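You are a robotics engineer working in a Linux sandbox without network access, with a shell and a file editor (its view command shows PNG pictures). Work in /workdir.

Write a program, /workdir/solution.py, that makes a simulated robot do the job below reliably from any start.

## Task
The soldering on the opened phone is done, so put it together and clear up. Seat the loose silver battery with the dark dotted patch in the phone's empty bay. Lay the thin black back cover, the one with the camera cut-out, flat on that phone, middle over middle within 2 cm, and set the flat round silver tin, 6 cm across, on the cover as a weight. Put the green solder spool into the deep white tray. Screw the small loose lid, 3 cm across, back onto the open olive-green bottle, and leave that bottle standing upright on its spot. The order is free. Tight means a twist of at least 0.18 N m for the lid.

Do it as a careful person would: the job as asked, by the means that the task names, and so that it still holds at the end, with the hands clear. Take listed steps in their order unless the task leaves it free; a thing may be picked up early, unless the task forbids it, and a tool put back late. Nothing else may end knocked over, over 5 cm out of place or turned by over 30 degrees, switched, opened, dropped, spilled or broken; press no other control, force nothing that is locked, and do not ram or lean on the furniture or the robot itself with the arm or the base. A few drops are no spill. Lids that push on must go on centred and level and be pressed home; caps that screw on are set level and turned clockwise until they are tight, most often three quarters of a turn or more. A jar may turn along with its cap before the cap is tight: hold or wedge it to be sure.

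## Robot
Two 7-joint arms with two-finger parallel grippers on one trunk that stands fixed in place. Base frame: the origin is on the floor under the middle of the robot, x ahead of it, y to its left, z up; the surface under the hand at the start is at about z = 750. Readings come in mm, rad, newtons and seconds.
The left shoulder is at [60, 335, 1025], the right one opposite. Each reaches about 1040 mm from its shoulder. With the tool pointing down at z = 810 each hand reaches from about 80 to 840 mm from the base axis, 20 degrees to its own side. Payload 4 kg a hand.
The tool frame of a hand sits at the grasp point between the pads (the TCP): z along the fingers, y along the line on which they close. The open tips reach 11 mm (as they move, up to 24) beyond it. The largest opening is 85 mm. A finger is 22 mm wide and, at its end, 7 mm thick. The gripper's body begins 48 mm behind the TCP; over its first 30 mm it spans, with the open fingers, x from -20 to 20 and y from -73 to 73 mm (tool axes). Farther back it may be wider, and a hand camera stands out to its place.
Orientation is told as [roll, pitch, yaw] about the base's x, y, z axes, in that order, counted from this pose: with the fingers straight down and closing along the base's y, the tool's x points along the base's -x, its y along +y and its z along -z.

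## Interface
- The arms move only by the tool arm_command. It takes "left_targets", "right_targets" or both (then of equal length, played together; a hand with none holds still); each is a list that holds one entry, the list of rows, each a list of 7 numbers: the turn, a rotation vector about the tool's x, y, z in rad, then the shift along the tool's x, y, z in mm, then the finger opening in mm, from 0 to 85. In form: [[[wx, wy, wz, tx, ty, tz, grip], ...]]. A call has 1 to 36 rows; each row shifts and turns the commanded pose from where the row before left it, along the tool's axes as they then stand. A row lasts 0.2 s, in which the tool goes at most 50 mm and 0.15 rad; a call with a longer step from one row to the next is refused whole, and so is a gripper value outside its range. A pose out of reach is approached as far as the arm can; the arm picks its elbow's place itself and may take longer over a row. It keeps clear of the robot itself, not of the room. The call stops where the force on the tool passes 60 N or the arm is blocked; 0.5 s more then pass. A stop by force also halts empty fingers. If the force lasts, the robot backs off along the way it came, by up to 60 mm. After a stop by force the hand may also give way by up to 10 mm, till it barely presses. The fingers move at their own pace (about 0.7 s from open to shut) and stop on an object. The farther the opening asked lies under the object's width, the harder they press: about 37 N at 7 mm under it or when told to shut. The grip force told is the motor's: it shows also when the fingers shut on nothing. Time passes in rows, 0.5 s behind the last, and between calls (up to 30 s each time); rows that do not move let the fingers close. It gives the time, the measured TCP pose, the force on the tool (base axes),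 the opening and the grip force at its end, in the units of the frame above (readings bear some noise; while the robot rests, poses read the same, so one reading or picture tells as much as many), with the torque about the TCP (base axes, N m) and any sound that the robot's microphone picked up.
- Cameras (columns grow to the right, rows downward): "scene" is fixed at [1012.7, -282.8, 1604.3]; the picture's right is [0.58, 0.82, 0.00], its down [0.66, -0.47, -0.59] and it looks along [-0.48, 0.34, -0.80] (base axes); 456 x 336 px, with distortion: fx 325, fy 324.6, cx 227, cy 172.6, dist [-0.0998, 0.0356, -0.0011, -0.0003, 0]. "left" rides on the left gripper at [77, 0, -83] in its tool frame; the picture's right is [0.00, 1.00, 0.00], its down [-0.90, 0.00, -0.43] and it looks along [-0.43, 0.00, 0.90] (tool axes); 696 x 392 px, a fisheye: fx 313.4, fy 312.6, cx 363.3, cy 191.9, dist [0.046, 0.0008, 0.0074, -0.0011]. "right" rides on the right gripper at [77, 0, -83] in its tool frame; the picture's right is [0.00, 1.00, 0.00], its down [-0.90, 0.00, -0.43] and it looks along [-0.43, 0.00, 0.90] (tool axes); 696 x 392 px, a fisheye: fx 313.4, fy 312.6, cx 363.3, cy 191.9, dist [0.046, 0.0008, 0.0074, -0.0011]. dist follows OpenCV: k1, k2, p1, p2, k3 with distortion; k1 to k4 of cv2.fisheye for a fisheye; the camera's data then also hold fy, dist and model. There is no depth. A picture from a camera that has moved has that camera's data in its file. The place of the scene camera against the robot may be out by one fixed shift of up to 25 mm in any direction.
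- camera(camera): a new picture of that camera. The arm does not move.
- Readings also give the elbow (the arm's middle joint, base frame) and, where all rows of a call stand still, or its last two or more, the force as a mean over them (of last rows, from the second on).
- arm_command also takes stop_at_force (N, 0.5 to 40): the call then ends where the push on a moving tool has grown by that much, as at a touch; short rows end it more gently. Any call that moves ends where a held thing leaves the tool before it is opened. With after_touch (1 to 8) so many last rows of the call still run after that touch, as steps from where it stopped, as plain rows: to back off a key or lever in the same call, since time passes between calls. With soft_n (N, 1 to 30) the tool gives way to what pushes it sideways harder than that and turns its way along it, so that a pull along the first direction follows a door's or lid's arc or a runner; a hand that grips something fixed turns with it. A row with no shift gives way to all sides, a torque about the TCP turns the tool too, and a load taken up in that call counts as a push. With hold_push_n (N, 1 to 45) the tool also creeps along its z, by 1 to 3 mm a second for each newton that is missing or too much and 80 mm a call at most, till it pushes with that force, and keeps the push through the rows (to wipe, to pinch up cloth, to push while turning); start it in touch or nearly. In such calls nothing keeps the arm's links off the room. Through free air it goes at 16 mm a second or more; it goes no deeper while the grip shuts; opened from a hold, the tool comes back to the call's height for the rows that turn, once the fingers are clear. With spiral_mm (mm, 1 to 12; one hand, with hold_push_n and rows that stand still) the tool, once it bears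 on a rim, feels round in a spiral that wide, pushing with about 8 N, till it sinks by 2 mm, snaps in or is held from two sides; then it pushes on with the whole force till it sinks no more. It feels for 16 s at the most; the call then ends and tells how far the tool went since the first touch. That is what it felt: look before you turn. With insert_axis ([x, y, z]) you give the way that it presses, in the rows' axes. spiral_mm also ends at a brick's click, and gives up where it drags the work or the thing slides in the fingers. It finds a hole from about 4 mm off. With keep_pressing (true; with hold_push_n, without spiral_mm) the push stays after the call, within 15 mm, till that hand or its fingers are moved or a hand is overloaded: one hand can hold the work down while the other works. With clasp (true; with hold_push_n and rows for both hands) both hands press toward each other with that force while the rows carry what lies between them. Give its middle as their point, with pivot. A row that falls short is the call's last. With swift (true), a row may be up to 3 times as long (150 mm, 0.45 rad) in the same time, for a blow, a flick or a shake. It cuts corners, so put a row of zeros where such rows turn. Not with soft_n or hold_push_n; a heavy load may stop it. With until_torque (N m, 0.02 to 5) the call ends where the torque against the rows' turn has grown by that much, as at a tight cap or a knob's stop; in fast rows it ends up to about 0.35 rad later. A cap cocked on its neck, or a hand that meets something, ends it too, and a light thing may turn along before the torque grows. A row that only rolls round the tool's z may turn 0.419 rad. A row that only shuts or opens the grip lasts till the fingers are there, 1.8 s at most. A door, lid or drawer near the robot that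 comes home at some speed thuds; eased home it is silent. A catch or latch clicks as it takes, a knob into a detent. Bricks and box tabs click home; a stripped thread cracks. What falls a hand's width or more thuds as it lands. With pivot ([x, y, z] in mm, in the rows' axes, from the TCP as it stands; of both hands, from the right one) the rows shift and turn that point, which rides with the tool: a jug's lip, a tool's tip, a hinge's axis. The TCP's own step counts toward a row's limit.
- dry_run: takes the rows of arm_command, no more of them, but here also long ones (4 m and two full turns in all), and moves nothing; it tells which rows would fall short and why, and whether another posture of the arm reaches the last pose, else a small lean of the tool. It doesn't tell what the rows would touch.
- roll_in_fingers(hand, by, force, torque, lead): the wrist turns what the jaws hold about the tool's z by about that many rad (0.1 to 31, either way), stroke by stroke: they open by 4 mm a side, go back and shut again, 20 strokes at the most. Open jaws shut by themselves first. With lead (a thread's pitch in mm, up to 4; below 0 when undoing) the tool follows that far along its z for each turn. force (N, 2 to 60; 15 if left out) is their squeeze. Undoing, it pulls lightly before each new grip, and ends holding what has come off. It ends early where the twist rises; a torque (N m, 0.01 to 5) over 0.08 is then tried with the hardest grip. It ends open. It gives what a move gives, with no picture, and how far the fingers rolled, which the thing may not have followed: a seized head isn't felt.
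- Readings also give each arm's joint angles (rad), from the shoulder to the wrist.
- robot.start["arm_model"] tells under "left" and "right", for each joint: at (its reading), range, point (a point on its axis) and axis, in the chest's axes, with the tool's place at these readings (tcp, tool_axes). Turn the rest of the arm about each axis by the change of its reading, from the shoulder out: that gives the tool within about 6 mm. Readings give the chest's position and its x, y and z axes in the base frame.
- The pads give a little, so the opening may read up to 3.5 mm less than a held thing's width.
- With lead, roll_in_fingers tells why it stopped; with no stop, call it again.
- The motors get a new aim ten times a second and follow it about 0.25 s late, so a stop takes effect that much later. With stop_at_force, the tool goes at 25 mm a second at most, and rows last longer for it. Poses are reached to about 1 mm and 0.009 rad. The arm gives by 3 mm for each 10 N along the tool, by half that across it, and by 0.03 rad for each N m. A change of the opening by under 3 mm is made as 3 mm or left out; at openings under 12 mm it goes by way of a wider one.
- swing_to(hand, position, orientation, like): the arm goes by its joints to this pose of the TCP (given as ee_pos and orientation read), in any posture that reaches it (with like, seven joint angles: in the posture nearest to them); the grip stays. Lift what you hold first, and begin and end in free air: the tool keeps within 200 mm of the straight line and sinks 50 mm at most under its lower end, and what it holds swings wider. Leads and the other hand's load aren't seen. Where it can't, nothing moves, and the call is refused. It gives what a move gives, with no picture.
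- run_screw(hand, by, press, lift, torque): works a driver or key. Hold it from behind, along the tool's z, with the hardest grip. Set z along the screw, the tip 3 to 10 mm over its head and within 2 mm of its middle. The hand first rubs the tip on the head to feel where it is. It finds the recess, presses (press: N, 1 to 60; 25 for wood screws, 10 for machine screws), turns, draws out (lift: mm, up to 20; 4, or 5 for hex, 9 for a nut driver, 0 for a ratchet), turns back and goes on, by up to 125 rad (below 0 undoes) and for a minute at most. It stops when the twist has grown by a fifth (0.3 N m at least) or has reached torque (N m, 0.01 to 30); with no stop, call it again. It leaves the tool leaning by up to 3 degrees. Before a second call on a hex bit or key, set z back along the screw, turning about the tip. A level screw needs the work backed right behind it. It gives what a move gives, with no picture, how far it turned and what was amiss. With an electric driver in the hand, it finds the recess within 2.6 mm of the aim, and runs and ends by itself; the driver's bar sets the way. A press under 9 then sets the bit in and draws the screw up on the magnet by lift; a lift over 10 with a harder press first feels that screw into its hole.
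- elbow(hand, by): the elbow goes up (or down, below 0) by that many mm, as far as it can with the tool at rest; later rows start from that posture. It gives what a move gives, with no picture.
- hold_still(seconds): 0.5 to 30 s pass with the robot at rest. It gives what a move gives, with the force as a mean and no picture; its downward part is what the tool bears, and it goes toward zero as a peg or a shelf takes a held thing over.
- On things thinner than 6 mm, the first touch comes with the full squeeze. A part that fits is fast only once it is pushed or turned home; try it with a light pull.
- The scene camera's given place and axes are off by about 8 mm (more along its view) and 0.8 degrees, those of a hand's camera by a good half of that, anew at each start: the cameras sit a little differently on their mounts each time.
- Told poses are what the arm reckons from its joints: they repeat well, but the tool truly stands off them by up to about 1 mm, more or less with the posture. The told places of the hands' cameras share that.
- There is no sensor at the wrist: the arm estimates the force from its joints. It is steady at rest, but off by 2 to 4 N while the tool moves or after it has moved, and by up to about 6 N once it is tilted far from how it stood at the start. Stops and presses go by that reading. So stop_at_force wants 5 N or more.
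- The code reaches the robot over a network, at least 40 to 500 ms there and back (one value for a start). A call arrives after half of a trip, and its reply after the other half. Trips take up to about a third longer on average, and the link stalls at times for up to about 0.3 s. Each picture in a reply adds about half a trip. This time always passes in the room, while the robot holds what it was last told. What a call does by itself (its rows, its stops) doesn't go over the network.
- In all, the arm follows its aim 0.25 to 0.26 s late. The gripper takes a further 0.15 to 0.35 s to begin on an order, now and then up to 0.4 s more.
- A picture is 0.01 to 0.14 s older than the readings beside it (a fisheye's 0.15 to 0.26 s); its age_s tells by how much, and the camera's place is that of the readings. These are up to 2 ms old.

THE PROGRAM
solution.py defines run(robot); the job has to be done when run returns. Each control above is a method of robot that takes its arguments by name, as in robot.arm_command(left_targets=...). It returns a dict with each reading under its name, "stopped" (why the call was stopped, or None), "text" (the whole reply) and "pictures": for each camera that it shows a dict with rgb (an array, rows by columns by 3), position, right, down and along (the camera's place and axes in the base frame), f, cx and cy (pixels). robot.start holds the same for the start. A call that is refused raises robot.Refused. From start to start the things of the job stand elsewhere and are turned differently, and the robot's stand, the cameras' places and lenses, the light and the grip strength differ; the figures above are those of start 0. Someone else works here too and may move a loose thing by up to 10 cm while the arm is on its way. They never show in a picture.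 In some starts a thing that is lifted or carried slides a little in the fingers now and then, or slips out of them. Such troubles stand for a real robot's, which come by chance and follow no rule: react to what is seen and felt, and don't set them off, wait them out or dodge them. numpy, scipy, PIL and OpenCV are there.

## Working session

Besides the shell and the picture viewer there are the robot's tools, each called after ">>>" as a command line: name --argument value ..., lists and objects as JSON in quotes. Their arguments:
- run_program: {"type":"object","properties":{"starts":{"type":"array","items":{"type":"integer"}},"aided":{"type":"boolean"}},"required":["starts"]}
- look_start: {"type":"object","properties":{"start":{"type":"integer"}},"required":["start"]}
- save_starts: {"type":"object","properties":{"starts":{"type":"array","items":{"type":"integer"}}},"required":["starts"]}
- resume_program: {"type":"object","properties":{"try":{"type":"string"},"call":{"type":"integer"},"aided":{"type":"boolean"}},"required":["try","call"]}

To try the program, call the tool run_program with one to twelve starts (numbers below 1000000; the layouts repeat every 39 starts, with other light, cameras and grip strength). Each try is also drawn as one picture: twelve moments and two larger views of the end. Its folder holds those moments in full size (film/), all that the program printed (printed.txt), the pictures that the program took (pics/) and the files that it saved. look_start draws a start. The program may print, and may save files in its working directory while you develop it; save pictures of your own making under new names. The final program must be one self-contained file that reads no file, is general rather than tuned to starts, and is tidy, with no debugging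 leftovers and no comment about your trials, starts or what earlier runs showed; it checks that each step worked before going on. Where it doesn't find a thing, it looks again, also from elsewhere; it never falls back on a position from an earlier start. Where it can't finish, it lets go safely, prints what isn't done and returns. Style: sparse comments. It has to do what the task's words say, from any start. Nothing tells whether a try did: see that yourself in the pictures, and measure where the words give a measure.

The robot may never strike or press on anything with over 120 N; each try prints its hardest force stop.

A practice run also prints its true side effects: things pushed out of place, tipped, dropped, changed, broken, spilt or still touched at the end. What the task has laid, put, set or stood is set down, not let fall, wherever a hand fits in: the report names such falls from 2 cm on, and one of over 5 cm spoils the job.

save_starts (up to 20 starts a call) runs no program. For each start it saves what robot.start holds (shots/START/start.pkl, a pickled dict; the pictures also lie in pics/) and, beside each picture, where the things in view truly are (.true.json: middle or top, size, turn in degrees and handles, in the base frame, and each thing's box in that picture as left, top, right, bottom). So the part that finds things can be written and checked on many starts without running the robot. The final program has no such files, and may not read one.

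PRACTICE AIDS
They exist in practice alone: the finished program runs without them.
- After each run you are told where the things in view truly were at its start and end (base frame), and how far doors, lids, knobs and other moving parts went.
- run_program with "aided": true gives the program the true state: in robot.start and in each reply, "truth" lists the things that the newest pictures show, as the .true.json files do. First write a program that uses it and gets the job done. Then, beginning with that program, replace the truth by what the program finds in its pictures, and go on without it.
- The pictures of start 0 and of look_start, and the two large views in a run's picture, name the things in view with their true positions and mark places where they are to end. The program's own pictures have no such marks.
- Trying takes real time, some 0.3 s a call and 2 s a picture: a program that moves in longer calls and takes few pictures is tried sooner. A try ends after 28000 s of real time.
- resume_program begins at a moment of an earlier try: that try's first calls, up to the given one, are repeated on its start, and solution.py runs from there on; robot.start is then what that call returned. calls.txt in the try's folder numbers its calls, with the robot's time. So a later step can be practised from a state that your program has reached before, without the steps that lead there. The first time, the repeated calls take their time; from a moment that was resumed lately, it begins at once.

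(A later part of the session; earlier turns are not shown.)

```bash
cd /workdir; grep -A9 '^== lid' tab.txt; grep -h -o '{"name": "lid"[^}]*}' shots/*/pics/*.true.json; python3 -c "
import pickle,cv2,numpy as np
for s in range(39):
    d=pickle.load(open(f'shots/{s}/start.pkl','rb'))
    P=d['pictures']
    print(s,d['left_ee_pos'],d['right_ee_pos'],d['left_orientation'],d['right_orientation'],P['scene']['position'],P['scene']['f'],P['left']['f'],P['left']['cx'],P['left']['cy'],P['scene']['rgb'].shape,P['left']['rgb'].shape, d['chest position'])
for k in range(0,39,12):
    ims=[]
    for s in range(k,k+12):
        if s<39:
            d=pickle.load(open(f'shots/{s}/start.pkl','rb'))
            im=d['pictures']['scene']['rgb'][:,:,::-1].copy()
            im=cv2.resize(im,(456,336))
            cv2.putText(im,str(s),(5,20),0,0.7,(0,255,255),2)
        else: im=np.zeros((336,456,3),np.uint8)
        ims.append(im)
    cv2.imwrite(f'v/sc{k}.png',np.vstack([np.hstack(ims[i:i+4]) for i in range(0,12,4)]))
"
```

```text
== lid
4 [410.0, 150.0, 758.0] [32.0, 32.0, 11.0] -90.0 0 [752.0, 763.0]
7 [410.0, 150.0, 758.0] [32.0, 32.0, 11.0] -90.0 0 [752.0, 763.0]
8 [410.0, 100.0, 758.0] [32.0, 32.0, 11.0] -90.0 0 [752.0, 763.0]
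12 [410.0, 100.0, 758.0] [32.0, 32.0, 11.0] -90.0 0 [752.0, 763.0]
14 [410.0, 100.0, 758.0] [32.0, 32.0, 11.0] -90.0 0 [752.0, 763.0]
16 [410.0, 100.0, 758.0] [32.0, 32.0, 11.0] -90.0 0 [752.0, 763.0]
35 [410.0, 150.0, 758.0] [32.0, 32.0, 11.0] -90.0 0 [752.0, 763.0]
== connector bracket
6 [433.0, 254.0, 753.0] [12.0, 4.0, 2.0] -140.0 0 [752.0, 754.0]
{"name": "lid", "centre": [410.0, 100.0, 758.0], "size": [32.0, 32.0, 11.0], "yaw": -90.0, "tilt": 0, "foot_top_z": [752.0, 763.0], "box": [234, 40, 264, 68]}
{"name": "lid", "centre": [410.0, 100.0, 758.0], "size": [32.0, 32.0, 11.0], "yaw": -90.0, "tilt": 0, "foot_top_z": [752.0, 763.0], "box": [483, 69, 508, 94]}
{"name": "lid", "centre": [410.0, 100.0, 758.0], "size": [32.0, 32.0, 11.0], "yaw": -90.0, "tilt": 0, "foot_top_z": [752.0, 763.0], "box": [301, 181, 313, 192]}
{"name": "lid", "centre": [410.0, 100.0, 758.0], "size": [32.0, 32.0, 11.0], "yaw": -90.0, "tilt": 0, "foot_top_z": [752.0, 763.0], "box": [227, 37, 259, 69]}
{"name": "lid", "centre": [410.0, 100.0, 758.0], "size": [32.0, 32.0, 11.0], "yaw": -90.0, "tilt": 0, "foot_top_z": [752.0, 763.0], "box": [502, 76, 529, 103]}
{"name": "lid", "centre": [410.0, 100.0, 758.0], "size": [32.0, 32.0, 11.0], "yaw": -90.0, "tilt": 0, "foot_top_z": [752.0, 763.0], "box": [225, 141, 235, 150]}
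{"name": "lid", "centre": [410.0, 100.0, 758.0], "size": [32.0, 32.0, 11.0], "yaw": -90.0, "tilt": 0, "foot_top_z": [752.0, 763.0], "box": [248, 20, 282, 53]}
{"name": "lid", "centre": [410.0, 100.0, 758.0], "size": [32.0, 32.0, 11.0], "yaw": -90.0, "tilt": 0, "foot_top_z": [752.0, 763.0], "box": [530, 90, 553, 115]}
{"name": "lid", "centre": [410.0, 100.0, 758.0], "size": [32.0, 32.0, 11.0], "yaw": -90.0, "tilt": 0, "foot_top_z": [752.0, 763.0], "box": [256, 141, 266, 149]}
{"name": "lid", "centre": [410.0, 150.0, 758.0], "size": [32.0, 32.0, 11.0], "yaw": -90.0, "tilt": 0, "foot_top_z": [752.0, 763.0], "box": [295, 105, 318, 129]}
{"name": "lid", "centre": [410.0, 150.0, 758.0], "size": [32.0, 32.0, 11.0], "yaw": -90.0, "tilt": 0, "foot_top_z": [752.0, 763.0], "box": [480, 127, 504, 151]}
{"name": "lid", "centre": [410.0, 150.0, 758.0], "size": [32.0, 32.0, 11.0], "yaw": -90.0, "tilt": 0, "foot_top_z": [752.0, 763.0], "box": [288, 142, 298, 150]}
{"name": "lid", "centre": [410.0, 150.0, 758.0], "size": [32.0, 32.0, 11.0], "yaw": -90.0, "tilt": 0, "foot_top_z": [752.0, 763.0], "box": [224, 82, 250, 108]}
{"name": "lid", "centre": [410.0, 150.0, 758.0], "size": [32.0, 32.0, 11.0], "yaw": -90.0, "tilt": 0, "foot_top_z": [752.0, 763.0], "box": [487, 126, 511, 150]}
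{"name": "lid", "centre": [410.0, 150.0, 758.0], "size": [32.0, 32.0, 11.0], "yaw": -90.0, "tilt": 0, "foot_top_z": [752.0, 763.0], "box": [259, 150, 268, 158]}
{"name": "lid", "centre": [410.0, 150.0, 758.0], "size": [32.0, 32.0, 11.0], "yaw": -90.0, "tilt": 0, "foot_top_z": [752.0, 763.0], "box": [264, 43, 295, 73]}
{"name": "lid", "centre": [410.0, 150.0, 758.0], "size": [32.0, 32.0, 11.0], "yaw": -90.0, "tilt": 0, "foot_top_z": [752.0, 763.0], "box": [531, 80, 555, 105]}
{"name": "lid", "centre": [410.0, 150.0, 758.0], "size": [32.0, 32.0, 11.0], "yaw": -90.0, "tilt": 0, "foot_top_z": [752.0, 763.0], "box": [192, 129, 202, 138]}
{"name": "lid", "centre": [410.0, 100.0, 758.0], "size": [32.0, 32.0, 11.0], "yaw": -90.0, "tilt": 0, "foot_top_z": [752.0, 763.0], "box": [282, 94, 308, 120]}
{"name": "lid", "centre": [410.0, 100.0, 758.0], "size": [32.0, 32.0, 11.0], "yaw": -90.0, "tilt": 0, "foot_top_z": [752.0, 763.0], "box": [494, 73, 520, 99]}
{"name": "lid", "centre": [410.0, 100.0, 758.0], "size": [32.0, 32.0, 11.0], "yaw": -90.0, "tilt": 0, "foot_top_z": [752.0, 763.0], "box": [316, 188, 330, 199]}
0 [417.6, 192.2, 1078.5] [448.9, -99.1, 1069.8] [0.0, 0.0, 0.0] [-0.002, -0.001, 0.0] [1012.7 -282.8 1604.3] 325.0 313.4 363.3 191.9 (336, 456, 3) (392, 696, 3) [0.1, -0.1, 1024.8]
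1 [484.6, 245.6, 1060.9] [523.6, -145.6, 1015.1] [0.0, 0.0, 0.0] [0.0, 0.0, 0.002] [1139.7 -181.7 1408.8] 341.9 313.4 363.3 191.9 (336, 456, 3) (392, 696, 3) [-0.1, -0.3, 1024.8]
2 [497.2, 329.5, 1047.9] [519.8, -158.4, 1075.7] [0.0, 0.0, 0.0] [0.0, 0.0, 0.0] [1051.1 -253.9 1590.1] 290.1 313.4 363.3 191.9 (336, 456, 3) (392, 696, 3) [-0.1, 0.0, 1024.7]
3 [459.9, 289.1, 1103.4] [450.9, -90.2, 1084.8] [0.002, 0.0, 0.0] [0.0, 0.0, 0.0] [1115.6  237.1 1541.5] 309.4 313.4 363.3 191.9 (336, 456, 3) (392, 696, 3) [0.0, 0.0, 1024.8]
4 [440.1, 318.9, 1081.1] [372.6, -50.7, 1098.3] [0.002, -0.002, -0.002] [0.0, 0.002, -0.001] [1178.6  400.8 1476. ] 291.4 313.4 363.3 191.9 (336, 456, 3) (392, 696, 3) [-0.0, 0.1, 1024.7]
5 [459.2, 290.9, 1101.8] [450.2, -90.0, 1100.6] [-0.002, 0.0, -0.002] [0.0, 0.0, -0.002] [1163.4   60.5 1499.5] 324.6 313.4 363.3 191.9 (336, 456, 3) (392, 696, 3) [0.1, 0.1, 1024.9]
6 [517.1, 354.8, 1014.0] [375.4, -23.4, 1099.8] [0.0, -0.002, 0.0] [0.0, 0.0, 0.0] [ 772.  -394.8 1635.4] 328.6 313.4 363.3 191.9 (336, 456, 3) (392, 696, 3) [0.0, 0.0, 1024.7]
7 [480.7, 252.8, 1048.5] [446.7, -107.8, 1098.5] [0.0, 0.0, 0.0] [0.0, 0.0, 0.002] [ 852.1 -602.6 1862.6] 414.6 313.4 363.3 191.9 (336, 456, 3) (392, 696, 3) [-0.0, 0.0, 1024.8]
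8 [420.6, 185.6, 1070.4] [450.1, -95.2, 1092.3] [0.0, 0.0, 0.0] [0.0, -0.001, -0.002] [1161.3  435.5 1396.9] 414.6 313.4 363.3 191.9 (336, 456, 3) (392, 696, 3) [-0.1, -0.1, 1024.7]
9 [441.2, 127.7, 1083.2] [509.8, -188.2, 1035.2] [0.002, 0.002, 0.0] [0.0, 0.001, 0.0] [1025.2 -102.3 1600.3] 284.8 313.4 363.3 191.9 (336, 456, 3) (392, 696, 3) [-0.1, 0.1, 1024.8]
10 [440.9, 317.6, 1093.1] [443.6, -120.2, 1045.3] [0.0, 0.0, 0.0] [0.0, 0.0, 0.0] [ 953.7  497.8 1574. ] 312.5 313.4 363.3 191.9 (336, 456, 3) (392, 696, 3) [0.1, 0.1, 1024.9]
11 [462.1, 286.0, 1085.0] [518.6, -162.1, 1028.9] [0.0, 0.0, 0.0] [0.0, 0.0, 0.0] [1013.9  527.4 1456.3] 394.9 313.4 363.3 191.9 (336, 456, 3) (392, 696, 3) [0.0, -0.1, 1024.8]
12 [487.2, 240.6, 1073.1] [449.7, -95.7, 1116.4] [-0.003, -0.002, 0.0] [0.0, 0.0, 0.0] [1183.8  428.  1351.2] 368.6 313.4 363.3 191.9 (336, 456, 3) (392, 696, 3) [0.0, -0.0, 1025.0]
13 [421.0, 186.2, 1103.2] [444.9, -116.0, 1052.9] [-0.002, 0.0, 0.002] [0.0, 0.0, 0.0] [ 925.3  206.4 1604.2] 330.2 313.4 363.3 191.9 (336, 456, 3) (392, 696, 3) [-0.1, 0.0, 1024.9]
14 [488.6, 238.0, 1029.2] [447.8, -104.2, 1070.6] [0.0, 0.0, -0.002] [0.001, 0.0, -0.002] [1165.6 -139.7 1569.1] 318.0 313.4 363.3 191.9 (336, 456, 3) (392, 696, 3) [0.1, -0.1, 1024.7]
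15 [436.6, 323.9, 1100.1] [444.4, -118.9, 1091.1] [0.0, 0.0, 0.0] [0.0, 0.0, 0.0] [1295.8  -23.9 1401.1] 348.3 313.4 363.3 191.9 (336, 456, 3) (392, 696, 3) [-0.0, -0.1, 1024.8]
16 [503.9, 204.2, 1016.6] [427.9, -167.9, 1110.1] [0.0, 0.0, 0.0] [0.0, 0.0, 0.0] [1205.4  -10.9 1452.7] 311.5 313.4 363.3 191.9 (336, 456, 3) (392, 696, 3) [-0.0, 0.0, 1024.7]
17 [494.3, 303.3, 1014.7] [553.4, -222.6, 1021.5] [0.0, 0.0, 0.0] [0.0, -0.002, -0.002] [  49.3  424.5 1593.2] 398.0 313.4 363.3 191.9 (336, 456, 3) (392, 696, 3) [0.0, 0.1, 1024.7]
18 [483.6, 247.9, 1022.1] [510.8, -187.0, 1013.7] [0.0, 0.0, 0.0] [0.0, -0.002, -0.002] [1404.7  -26.2 1853.2] 413.9 313.4 363.3 191.9 (336, 456, 3) (392, 696, 3) [0.1, -0.1, 1024.8]
19 [466.7, 278.0, 1091.9] [435.8, -147.2, 1074.3] [-0.003, 0.0, -0.002] [-0.002, -0.002, 0.0] [1152.3 -366.2 1400.8] 308.2 313.4 363.3 191.9 (336, 456, 3) (392, 696, 3) [0.0, -0.2, 1024.7]
20 [466.7, 279.2, 1060.4] [433.1, -153.8, 1069.9] [0.0, 0.0, 0.0] [0.002, 0.0, -0.002] [ 988.6  151.6 1616.7] 342.4 313.4 363.3 191.9 (336, 456, 3) (392, 696, 3) [-0.0, -0.0, 1024.8]
21 [476.8, 260.4, 1062.6] [442.0, -126.5, 1085.2] [-0.004, 0.0, -0.001] [-0.002, 0.0, 0.0] [1283.5  -93.9 1388.8] 335.2 313.4 363.3 191.9 (336, 456, 3) (392, 696, 3) [0.0, -0.2, 1025.0]
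22 [452.8, 301.6, 1094.2] [505.0, -200.9, 1035.7] [-0.001, -0.001, 0.0] [0.0, 0.0, 0.0] [ 953.9 -324.6 1584.4] 294.5 313.4 363.3 191.9 (336, 456, 3) (392, 696, 3) [-0.1, -0.2, 1024.7]
23 [455.8, 352.4, 1037.6] [445.2, -113.5, 1105.6] [0.002, 0.0, 0.0] [0.0, 0.0, 0.0] [ 787.5  564.6 1644.2] 305.1 313.4 363.3 191.9 (336, 456, 3) (392, 696, 3) [0.1, 0.1, 1025.0]
24 [470.2, 273.1, 1041.4] [437.3, -142.2, 1076.1] [-0.002, -0.002, 0.004] [0.0, 0.0, 0.0] [1060.6 -370.8 1571.8] 294.5 313.4 363.3 191.9 (336, 456, 3) (392, 696, 3) [0.2, 0.1, 1024.9]
25 [504.5, 306.1, 1062.5] [432.6, -155.7, 1029.8] [0.0, 0.0, 0.0] [0.0, 0.0, 0.0] [ 985.9  382.9 1664. ] 305.4 313.4 363.3 191.9 (336, 456, 3) (392, 696, 3) [-0.1, -0.1, 1024.8]
26 [456.8, 294.0, 1082.5] [538.2, -76.0, 1014.0] [0.0, 0.0, 0.0] [0.0, 0.0, 0.0] [1103.6    4.8 1553.4] 344.1 313.4 363.3 191.9 (336, 456, 3) (392, 696, 3) [-0.0, 0.0, 1024.8]
27 [420.1, 187.1, 1116.7] [425.7, -174.1, 1112.2] [0.0, 0.0, 0.0] [0.0, 0.0, 0.0] [ 934.8  581.7 1486. ] 318.1 313.4 363.3 191.9 (336, 456, 3) (392, 696, 3) [0.2, 0.1, 1024.7]
28 [406.8, 214.2, 1096.0] [443.2, -121.8, 1082.5] [0.0, 0.0, 0.0] [0.0, 0.0, 0.0] [1026.8  260.3 1576.5] 363.0 313.4 363.3 191.9 (336, 456, 3) (392, 696, 3) [0.1, -0.0, 1024.9]
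29 [489.3, 237.2, 1032.3] [473.1, -267.3, 1012.4] [0.0, -0.002, 0.0] [0.0, 0.0, -0.002] [1055.1  320.1 1445.2] 414.6 313.4 363.3 191.9 (336, 456, 3) (392, 696, 3) [-0.2, -0.1, 1024.7]
30 [488.1, 392.6, 1050.8] [374.5, -35.4, 1038.1] [0.004, 0.002, -0.002] [0.0, 0.0, 0.0] [1177.4  -43.7 1471.4] 330.4 313.4 363.3 191.9 (336, 456, 3) (392, 696, 3) [-0.2, -0.1, 1024.8]
31 [492.3, 228.3, 1017.5] [439.8, -132.1, 1109.4] [0.0, 0.0, -0.002] [0.0, -0.002, 0.0] [1088.9  177.8 1526.5] 336.6 313.4 363.3 191.9 (336, 456, 3) (392, 696, 3) [-0.2, 0.1, 1024.8]
32 [500.7, 210.1, 1053.2] [513.7, -177.4, 1021.3] [0.0, 0.0, -0.002] [0.0, 0.0, 0.0] [1201.4  285.9 1418.9] 334.8 313.4 363.3 191.9 (336, 456, 3) (392, 696, 3) [0.1, 0.0, 1024.9]
33 [425.8, 173.3, 1109.5] [411.8, -204.1, 1119.3] [0.0, 0.0, 0.0] [0.0, -0.002, 0.002] [ 885.9 -552.8 1502.5] 299.5 313.4 363.3 191.9 (336, 456, 3) (392, 696, 3) [-0.1, -0.0, 1024.8]
34 [446.9, 310.3, 1099.0] [447.2, -109.1, 1085.0] [0.0, -0.002, -0.002] [-0.002, -0.007, 0.002] [1012.1  365.9 1614.5] 394.6 313.4 363.3 191.9 (336, 456, 3) (392, 696, 3) [-0.0, 0.1, 1024.8]
35 [394.2, 237.9, 1113.7] [374.5, -36.2, 1082.0] [0.0, -0.002, 0.004] [0.0, 0.0, 0.0] [1230.6  295.  1452. ] 314.2 313.4 363.3 191.9 (336, 456, 3) (392, 696, 3) [0.0, 0.3, 1024.8]
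36 [487.9, 307.0, 1021.2] [508.4, -192.1, 1051.3] [-0.003, 0.002, 0.002] [0.0, 0.0, 0.0] [1252.8 -161.6 1350.2] 343.1 313.4 363.3 191.9 (336, 456, 3) (392, 696, 3) [-0.0, -0.1, 1024.8]
37 [442.1, 315.5, 1095.6] [519.4, -159.8, 1033.8] [0.0, 0.0, 0.0] [0.0, -0.002, 0.0] [1261.2   24.5 1359. ] 334.6 313.4 363.3 191.9 (336, 456, 3) (392, 696, 3) [0.1, -0.1, 1024.7]
38 [445.8, 311.0, 1055.3] [445.7, -112.4, 1111.9] [0.0, 0.0, 0.0] [0.0, 0.0, 0.0] [ 928.3  484.5 1641.5] 342.4 313.4 363.3 191.9 (336, 456, 3) (392, 696, 3) [-0.2, 0.0, 1024.8]
```

View /workdir/v/sc0.png

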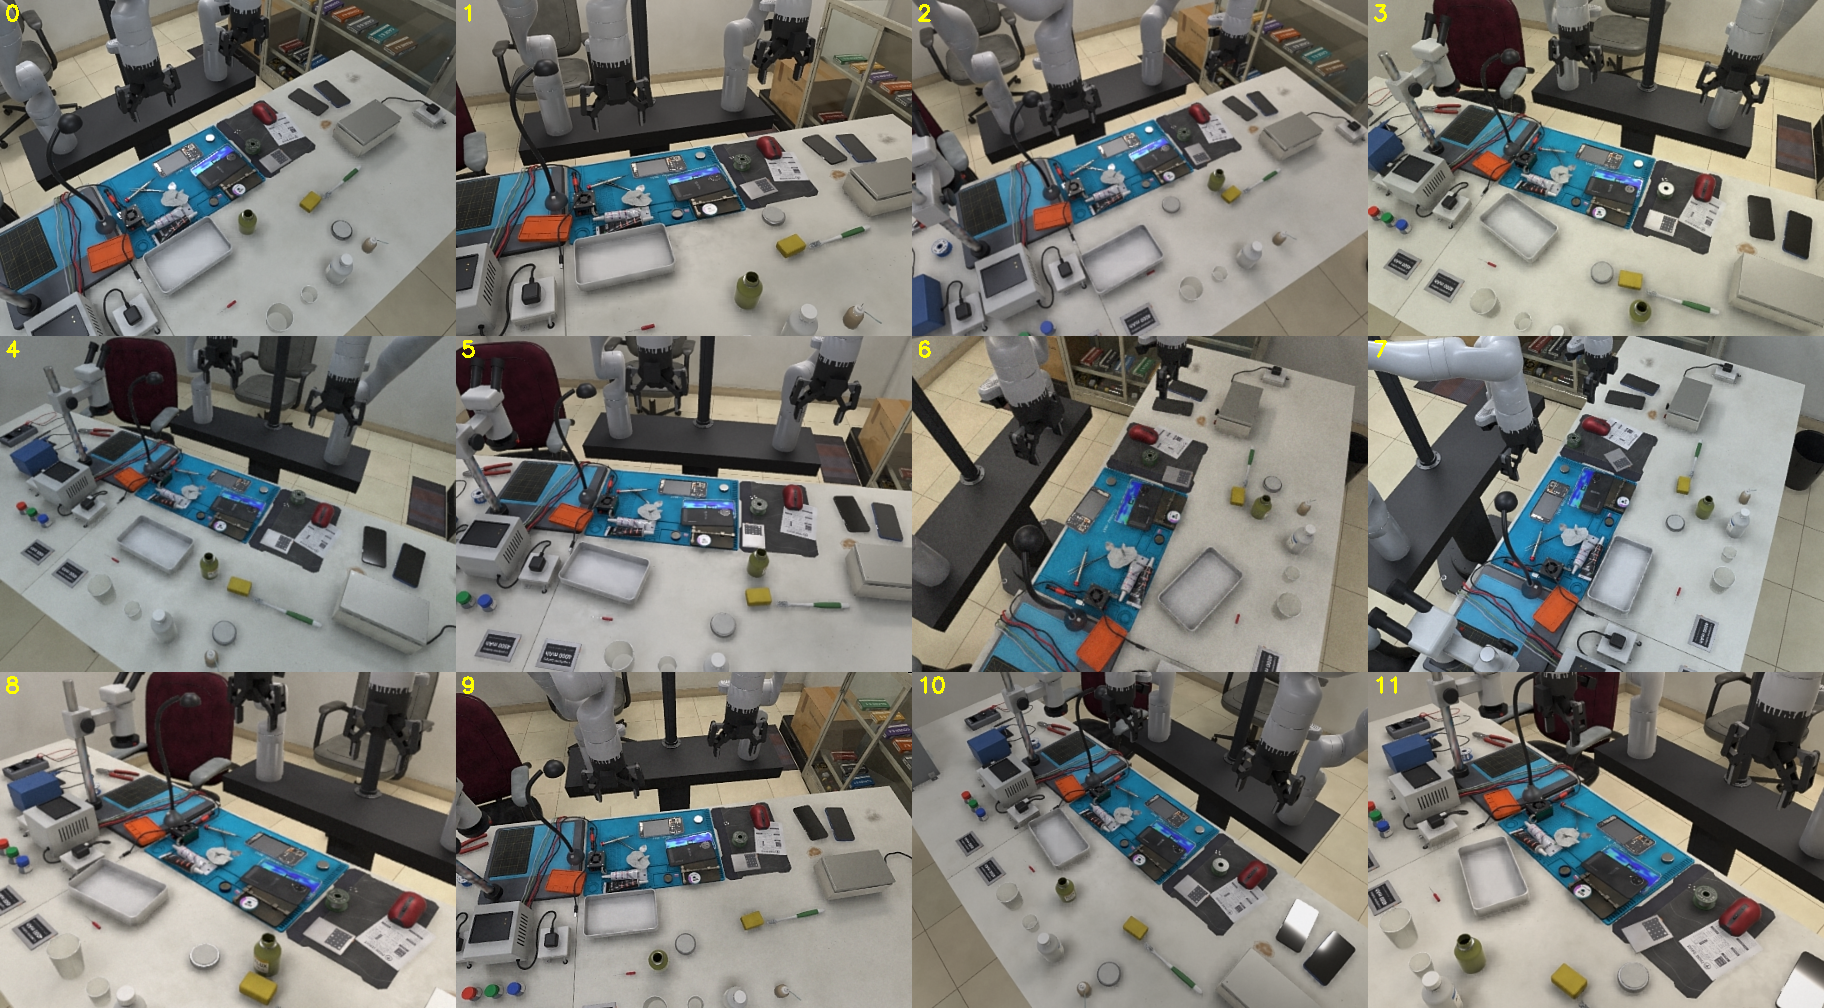

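```bash
cd /workdir; cat > lib.py <<'E'
import pickle,json,cv2,numpy as np
def load(s): return pickle.load(open(f'/workdir/shots/{s}/start.pkl','rb'))
def truth(s):
    t={}
    for c in ['scene','left','right']:
        for th in json.load(open(f'/workdir/shots/{s}/pics/000_{c}.true.json'))['things']:
            t.setdefault(th['name'],th)
    return t
def project(p,P):
    P=np.asarray(P,float); d=P-np.asarray(p['position'])
    x=d@np.asarray(p['right']); y=d@np.asarray(p['down']); z=d@np.asarray(p['along'])
    k=p['dist']
    if p['model']=='fisheye':
        r=np.hypot(x,y)+1e-9; th=np.arctan2(r,z); t2=th*th
        td=th*(1+t2*(k[0]+t2*(k[1]+t2*(k[2]+t2*k[3]))))
        u=x/r*td; v=y/r*td
    else:
        x=x/z;y=y/z;r2=x*x+y*y; g=1+r2*(k[0]+r2*(k[1]+r2*k[4]))
        u=x*g+2*k[2]*x*y+k[3]*(r2+2*x*x); v=y*g+k[2]*(r2+2*y*y)+2*k[3]*x*y
    return np.stack([p['f']*u+p['cx'],p['fy']*v+p['cy']],-1)
def ortho(p,x0,x1,y0,y1,z,res=1.0):
    xs=np.arange(x0,x1,res); ys=np.arange(y0,y1,res)
    X,Y=np.meshgrid(xs,ys,indexing='ij')
    uv=project(p,np.stack([X,Y,np.full_like(X,z)],-1)).astype(np.float32)
    return cv2.remap(p['rgb'],uv[...,0],uv[...,1],cv2.INTER_CUBIC)
def loadpic(png):
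    p=json.load(open(png[:-4]+'.json')); p['rgb']=cv2.imread(png)[:,:,::-1].copy(); return p
def sheet(ims,n,path):
    h=max(i.shape[0] for i in ims); w=max(i.shape[1] for i in ims)
    out=np.zeros((h*((len(ims)+n-1)//n),w*n,3),np.uint8)
    for k,i in enumerate(ims):
        if i.ndim==2: i=np.dstack([i]*3)
        out[k//n*h:k//n*h+i.shape[0],k%n*w:k%n*w+i.shape[1]]=i
    cv2.imwrite(path,out[:,:,::-1])
E
python3 -c "
from lib import *
for k in (0,20):
    ims=[]
    for s in range(k,min(39,k+20)):
        d=load(s); t=truth(s); c=t['back cover']['centre']
        im=ortho(d['pictures']['left'],c[0]-220,c[0]+150,c[1]-210,c[1]+250,756,1.2)
        cv2.putText(im,str(s),(5,20),0,0.7,(255,255,0),2)
        ims.append(im)
    sheet(ims,5,f'v/o{k}.png')
"
```

```text
(no output)
```

View /workdir/v/o0.png

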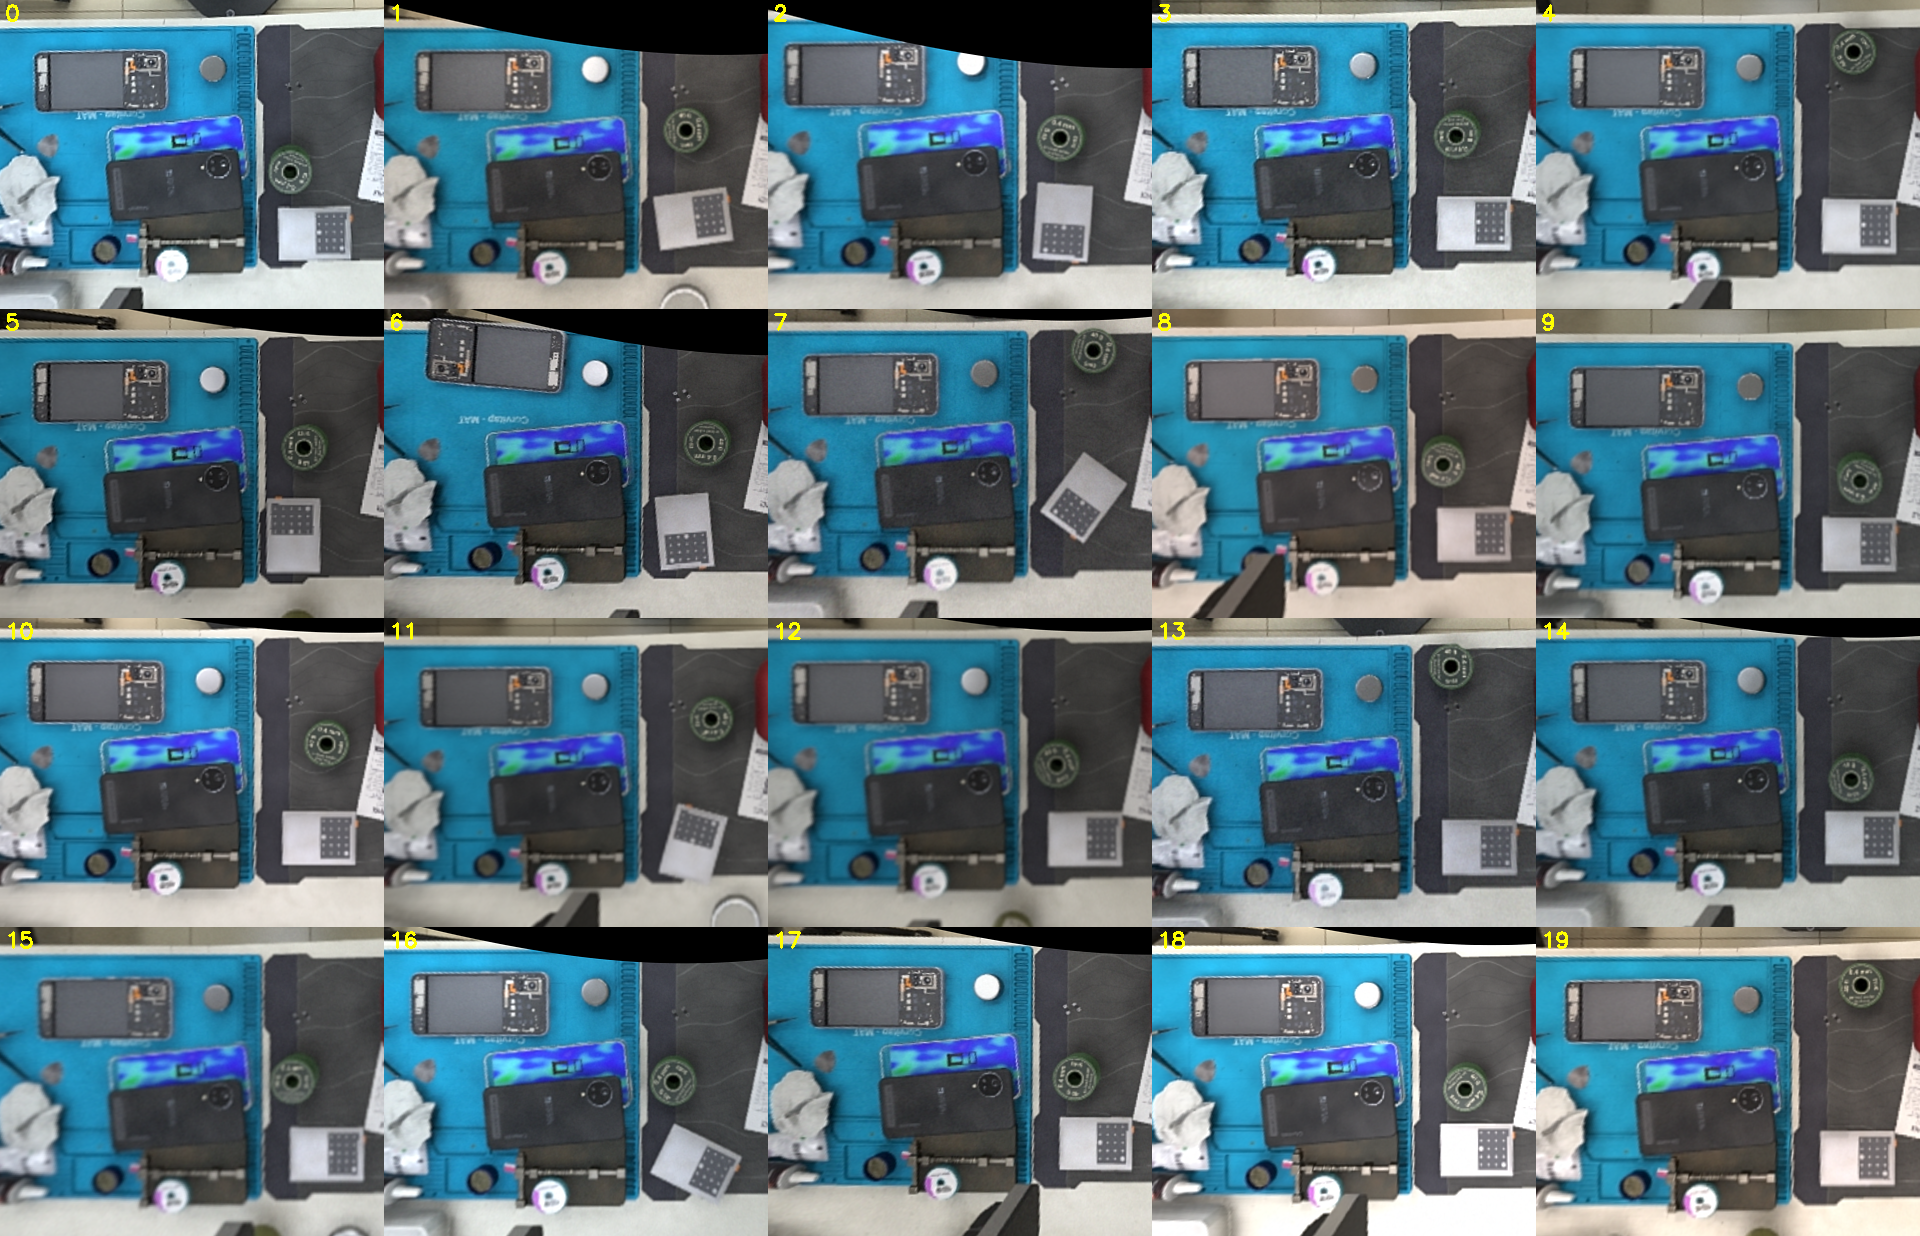

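View /workdir/v/o20.png

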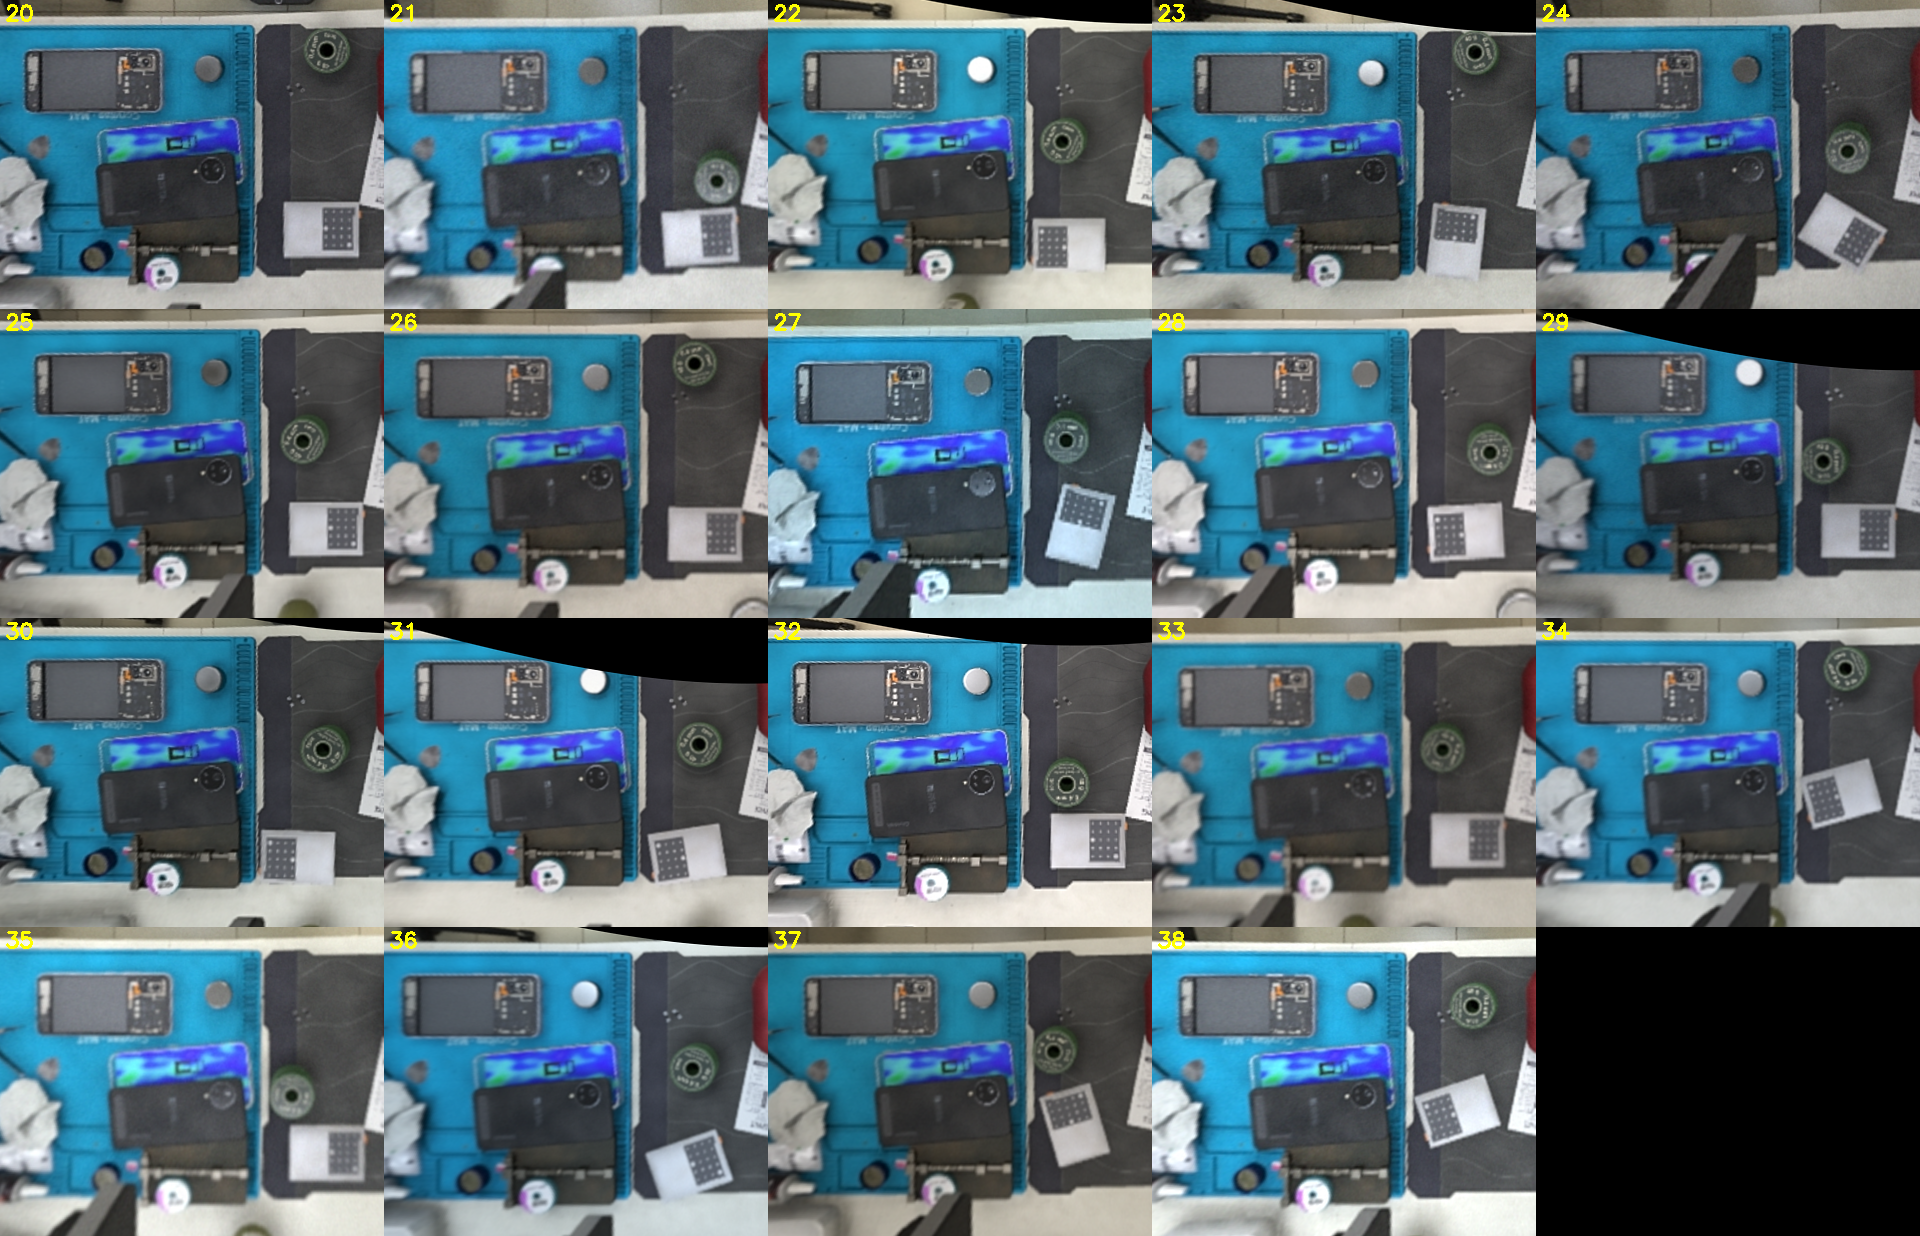

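```bash
cd /workdir; cat > xcore.py <<'E'
import time, pickle
import numpy as np, cv2
from scipy.spatial.transform import Rotation as Rot
R0=np.diag([-1.,1.,-1.])
def ori(r,h): return Rot.from_euler('xyz',r[h+'_orientation']).as_matrix()@R0
def tool(yaw=0.,tilt=0.):
    return Rot.from_euler('yz',[-tilt,yaw]).as_matrix()@R0
class X:
    def __init__(s,robot):
        s.rb=robot; s.r=robot.start; s.grip={h:robot.start[h+'_finger_gap'] if robot.start[h+'_finger_gap']<84 else 85. for h in('left','right')}; s.log=[]
    def pos(s,h='left'): return np.array(s.r[h+'_ee_pos'],float)
    def R(s,h='left'): return ori(s.r,h)
    def show(s,tag,h='left'):
        r=s.r; print(tag,'t',r['t'],r[h+'_ee_pos'],r[h+'_orientation'],'F',r[h+'_wrist_force'],'T',r[h+'_torque'],'gap',r[h+'_finger_gap'],r[h+'_gripper_force'],'stop',r['stopped'],list(r.get('pictures',{})))
    def rows(s,p,R,h,step=40,n=None):
        p0,Rc=s.pos(h),s.R(h); R=Rc if R is None else R
        w=Rot.from_matrix(Rc.T@R).as_rotvec(); d=np.array(p,float)-p0
        n=n or int(max(1,np.ceil(np.linalg.norm(d)/step),np.ceil(np.linalg.norm(w)/.14)))
        out=[]
        for i in range(n):
            out.append([*map(float,w/n),*map(float,Rc.T@d/n),float(s.grip[h])]); Rc=Rc@Rot.from_rotvec(w/n).as_matrix()
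        return out
    def cmd(s,rows,h='left',**k):
        t=time.time(); s.r=s.rb.arm_command(**{h+'_targets':[rows]},**k); s.dt=time.time()-t; return s.r
    def go(s,p,R=None,h='left',g=None,step=40,n=None,**k):
        if g is not None: s.grip[h]=g
        s.cmd(s.rows(p,R,h,step,n),h,**k); s.show('go %s err %s'%(np.round(p,1),np.round(s.pos(h)-p,1)),h); return s.r
    def setgrip(s,g,h='left'):
        s.grip[h]=g; s.cmd([[0,0,0,0,0,0,g]],h); s.show('grip %s'%g,h)
    def pic(s,c='left',tag=''):
        r=s.rb.camera(camera=c); s.log.append((tag,c,{k:v for k,v in r.items()})); s.r={**s.r,**r}; return r['pictures'][c]
    def save(s): pickle.dump(s.log,open('log.pkl','wb'))
E
cat > e1.py <<'E'
def run(robot):
    x=X(robot)
    print([a for a in dir(robot) if not a.startswith('_')])
    p=x.pos('right')
    x.go(p+[0,0,130],h='right',g=0); print(x.r['text'],x.dt)
    x.go([230,-250,1250],h='right')
    x.pic('scene','park')
    print(x.r['text'])
    for tag,p,yaw in [('bat',[564,221,830],90),('bat',[564,221,790],90),('phone',[374,-45,830],90),('phone',[374,-55,780],90),('phone',[374,-55,780],-90),('cover',[500,53,830],-90),('cover',[500,53,790],-85),('lid',[360,100,800],0),('spool',[480,192,820],0),('bottle',[700,0,880],0)]:
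        x.go(p,tool(np.radians(yaw)))
        t=time.time();x.pic('left',tag);print('pic',time.time()-t,x.dt)
        x.show('after')
    x.pic('scene','bottle')
    x.go([680,120,850],tool())
    for g in [85,75,65,50,32,15,0]:
        x.go([680,120,785],tool(),g=g)
        x.go([680,120,745],tool(),step=2,stop_at_force=6)
        x.r=robot.hold_still(seconds=0.5); x.show('still')
        x.pic('left','touch%d'%g)
        x.go(x.pos()+[0,0,15])
    x.go([680,120,850],tool())
    x.save()
E
cat xcore.py e1.py > solution.py
```

```text
(no output)
```

>>> run_program --starts '[0]' --aided true

```text
start 0: the program ran to its end; ended at 94 s after 61 calls; force stops 0; side effects: none; picture: runs/003_start0/film.png
truly, at the start (base frame, mm): phone battery middle [564.0, 221.0, 754.0], turned -90.0 degrees; phone battery bay top [374.0, -55.0, 755.0], turned -90.0 degrees; back cover middle [500.0, 53.0, 765.0], turned -85.0 degrees; opened phone middle [374.0, -37.0, 756.0], turned -90.0 degrees; alcohol pad tin middle [870.0, 209.0, 757.0], turned -20.0 degrees; solder spool middle [480.0, 192.0, 765.0], turned -114.0 degrees; white tray top [679.0, -183.0, 753.0], turned -90.0 degrees; flux bottle middle [701.0, -1.0, 791.0], turned -90.0 degrees; lamp head middle [421.0, -280.0, 1115.0], turned to -0.0 degrees (shut 0.0, open 50.0); crumpled tissue middle [504.0, -122.0, 763.0]; opening pick middle [451.0, -104.0, 753.0], turned -123.0 degrees; gooseneck lamp middle [461.0, -331.0, 947.0], turned -90.0 degrees; silicone repair mat middle [457.0, -77.0, 753.0], turned -90.0 degrees; tweezers middle [420.0, -178.0, 755.0], turned -130.0 degrees; tweezers leg middle [428.0, -175.0, 755.0], turned to -0.0 degrees (shut 0.0, open 4.0); precision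 screwdriver middle [409.0, -183.0, 762.0], turned 15.0 degrees
truly, at the end (base frame, mm): phone battery middle [564.0, 221.0, 754.0], turned -90.0 degrees; phone battery bay top [374.0, -55.0, 755.0], turned -90.0 degrees; back cover middle [500.0, 53.0, 765.0], turned -85.0 degrees; opened phone middle [374.0, -37.0, 756.0], turned -90.0 degrees; alcohol pad tin middle [870.0, 209.0, 757.0], turned -20.0 degrees; solder spool middle [480.0, 192.0, 765.0], turned -114.0 degrees; white tray top [679.0, -183.0, 753.0], turned -90.0 degrees; flux bottle middle [701.0, -1.0, 791.0], turned -90.0 degrees; cleaning sponge middle [750.0, 200.0, 761.0]; desolder wick reel middle [593.0, 50.0, 766.0], turned -80.0 degrees; board holder middle [565.0, 74.0, 764.0], turned -90.0 degrees; holder jaw middle [565.0, 33.0, 767.0], slid to -0.0 (shut 0.0, open 35.0); sim card middle [568.0, -4.0, 753.0], turned -98.0 degrees; rosin pot middle [579.0, -32.0, 758.0], turned -90.0 degrees; lamp head middle [421.0, -280.0, 1115.0], turned to -0.0 degrees (shut 0.0, open 50.0); phone case middle [462.0, 56.0, 758.0], turned -85.0 degrees
truly, parts that move: lamp head turns from 0 (shut) to 50 (open) degrees: -0 at the start, -0 to -0 on the way, -0 at the end; tweezers leg turns from 0 (shut) to 4 (open) degrees: -0 at the start, -0 to -0 on the way, -0 at the end; secondary mouse button turns from 0 (shut) to 2 (open) degrees: -0 at the start, -0 to -0 on the way, -0 at the end; mouse wheel turns from 0 (shut) to 360 (open) degrees: -0 at the start, -0 to -0 on the way, -0 at the end; primary mouse button turns from 0 (shut) to 2 (open) degrees: -0 at the start, -0 to -0 on the way, -0 at the end; holder jaw slides from 0 (shut) to 35 (open) mm: -0 at the start, -0 to -0 on the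 way, -0 at the end; board corner screw turns from 0 (shut) to 1080 (open) degrees: 0 at the start, 0 to 0 on the way, 0 at the end
[0.0, -0.003, 0.001] F [1.6, 4.1, -0.4] T [-0.56, 0.34, 0.01] gap 50.4 0.1 stop None []
go [680 120 785] err [ 0.  -0.1 -0.4] t 72.5 [680.0, 119.9, 784.6] [0.002, 0.009, 0.002] F [1.3, 2.2, 1.8] T [-0.42, 0.48, 0.08] gap 32.4 0.1 stop None []
go [680 120 745] err [-0.3 -0.9 28.5] t 75.2 [679.7, 119.1, 773.5] [-0.002, 0.003, -0.003] F [1.7, 0.8, 1.3] T [-0.1, 0.26, 0.1] gap 32.4 0.1 stop stopped in row 9 (left hand): the force on the tool changed by as much as was asked; the commanded pose now lies on the row's line, as far along as the tool got []
still t 76.6 [679.9, 119.2, 773.5] [-0.002, 0.003, -0.003] F [1.8, 0.7, 1.0] T [-0.1, 0.25, 0.09] gap 32.4 0.0 stop None []
go [679.9 119.2 788.5] err [-0.1  0.2 -0.2] t 78.2 [679.8, 119.4, 788.3] [-0.002, 0.003, -0.003] F [1.0, 0.3, 0.6] T [-0.17, 0.19, 0.03] gap 32.4 0.0 stop None []
go [680 120 785] err [0.6 0.5 0.1] t 79.8 [680.6, 120.5, 785.1] [-0.002, 0.003, -0.003] F [1.2, 2.2, 1.2] T [-0.38, 0.08, 0.01] gap 15.1 0.0 stop None []
go [680 120 745] err [ 0.2  0.3 29.3] t 82.4 [680.2, 120.3, 774.3] [-0.002, 0.003, -0.003] F [1.3, 0.5, 2.5] T [0.02, 0.33, 0.08] gap 15.1 0.1 stop stopped in row 9 (left hand): the force on the tool changed by as much as was asked; the commanded pose now lies on the row's line, as far along as the tool got []
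still t 83.8 [680.3, 120.3, 774.3] [-0.002, 0.003, -0.003] F [1.4, 0.6, 2.2] T [0.01, 0.31, 0.06] gap 15.1 0.1 stop None []
go [680.3 120.3 789.3] err [-0.3 -0.6 -0.6] t 85.4 [680.0, 119.7, 788.7] [0.005, -0.002, 0.004] F [0.9, 2.7, 0.1] T [-0.36, 0.21, 0.05] gap 15.1 0.1 stop None []
go [680 120 785] err [0.2 0.4 0.7] t 87.0 [680.2, 120.4, 785.7] [-0.005, 0.004, -0.005] F [1.3, 2.7, 0.5] T [-0.4, 0.29, 0.14] gap 0.0 27.3 stop None []
go [680 120 745] err [ 0.6  0.6 29.1] t 89.7 [680.6, 120.6, 774.1] [-0.005, 0.004, -0.005] F [2.5, 2.2, 1.5] T [-0.25, 0.25, 0.07] gap 0.0 27.4 stop stopped in row 9 (left hand): the force on the tool changed by as much as was asked; the commanded pose now lies on the row's line, as far along as the tool got []
still t 91.0 [680.7, 120.6, 774.1] [-0.005, 0.004, -0.005] F [2.6, 2.1, 1.1] T [-0.25, 0.25, 0.08] gap 0.0 27.5 stop None []
go [680.7 120.6 789.1] err [-0.9  0.1 -0.2] t 92.6 [679.8, 120.7, 788.9] [0.0, -0.002, -0.004] F [1.8, 2.6, 0.7] T [-0.33, 0.25, -0.06] gap 0.0 27.2 stop None []
go [680 120 850] err [0.6 0.1 0.2] t 94.0 [680.6, 120.1, 850.2] [-0.007, -0.002, 0.004] F [1.0, 1.3, 0.7] T [-0.04, 0.27, 0.05] gap 0.0 27.9 stop None []
```

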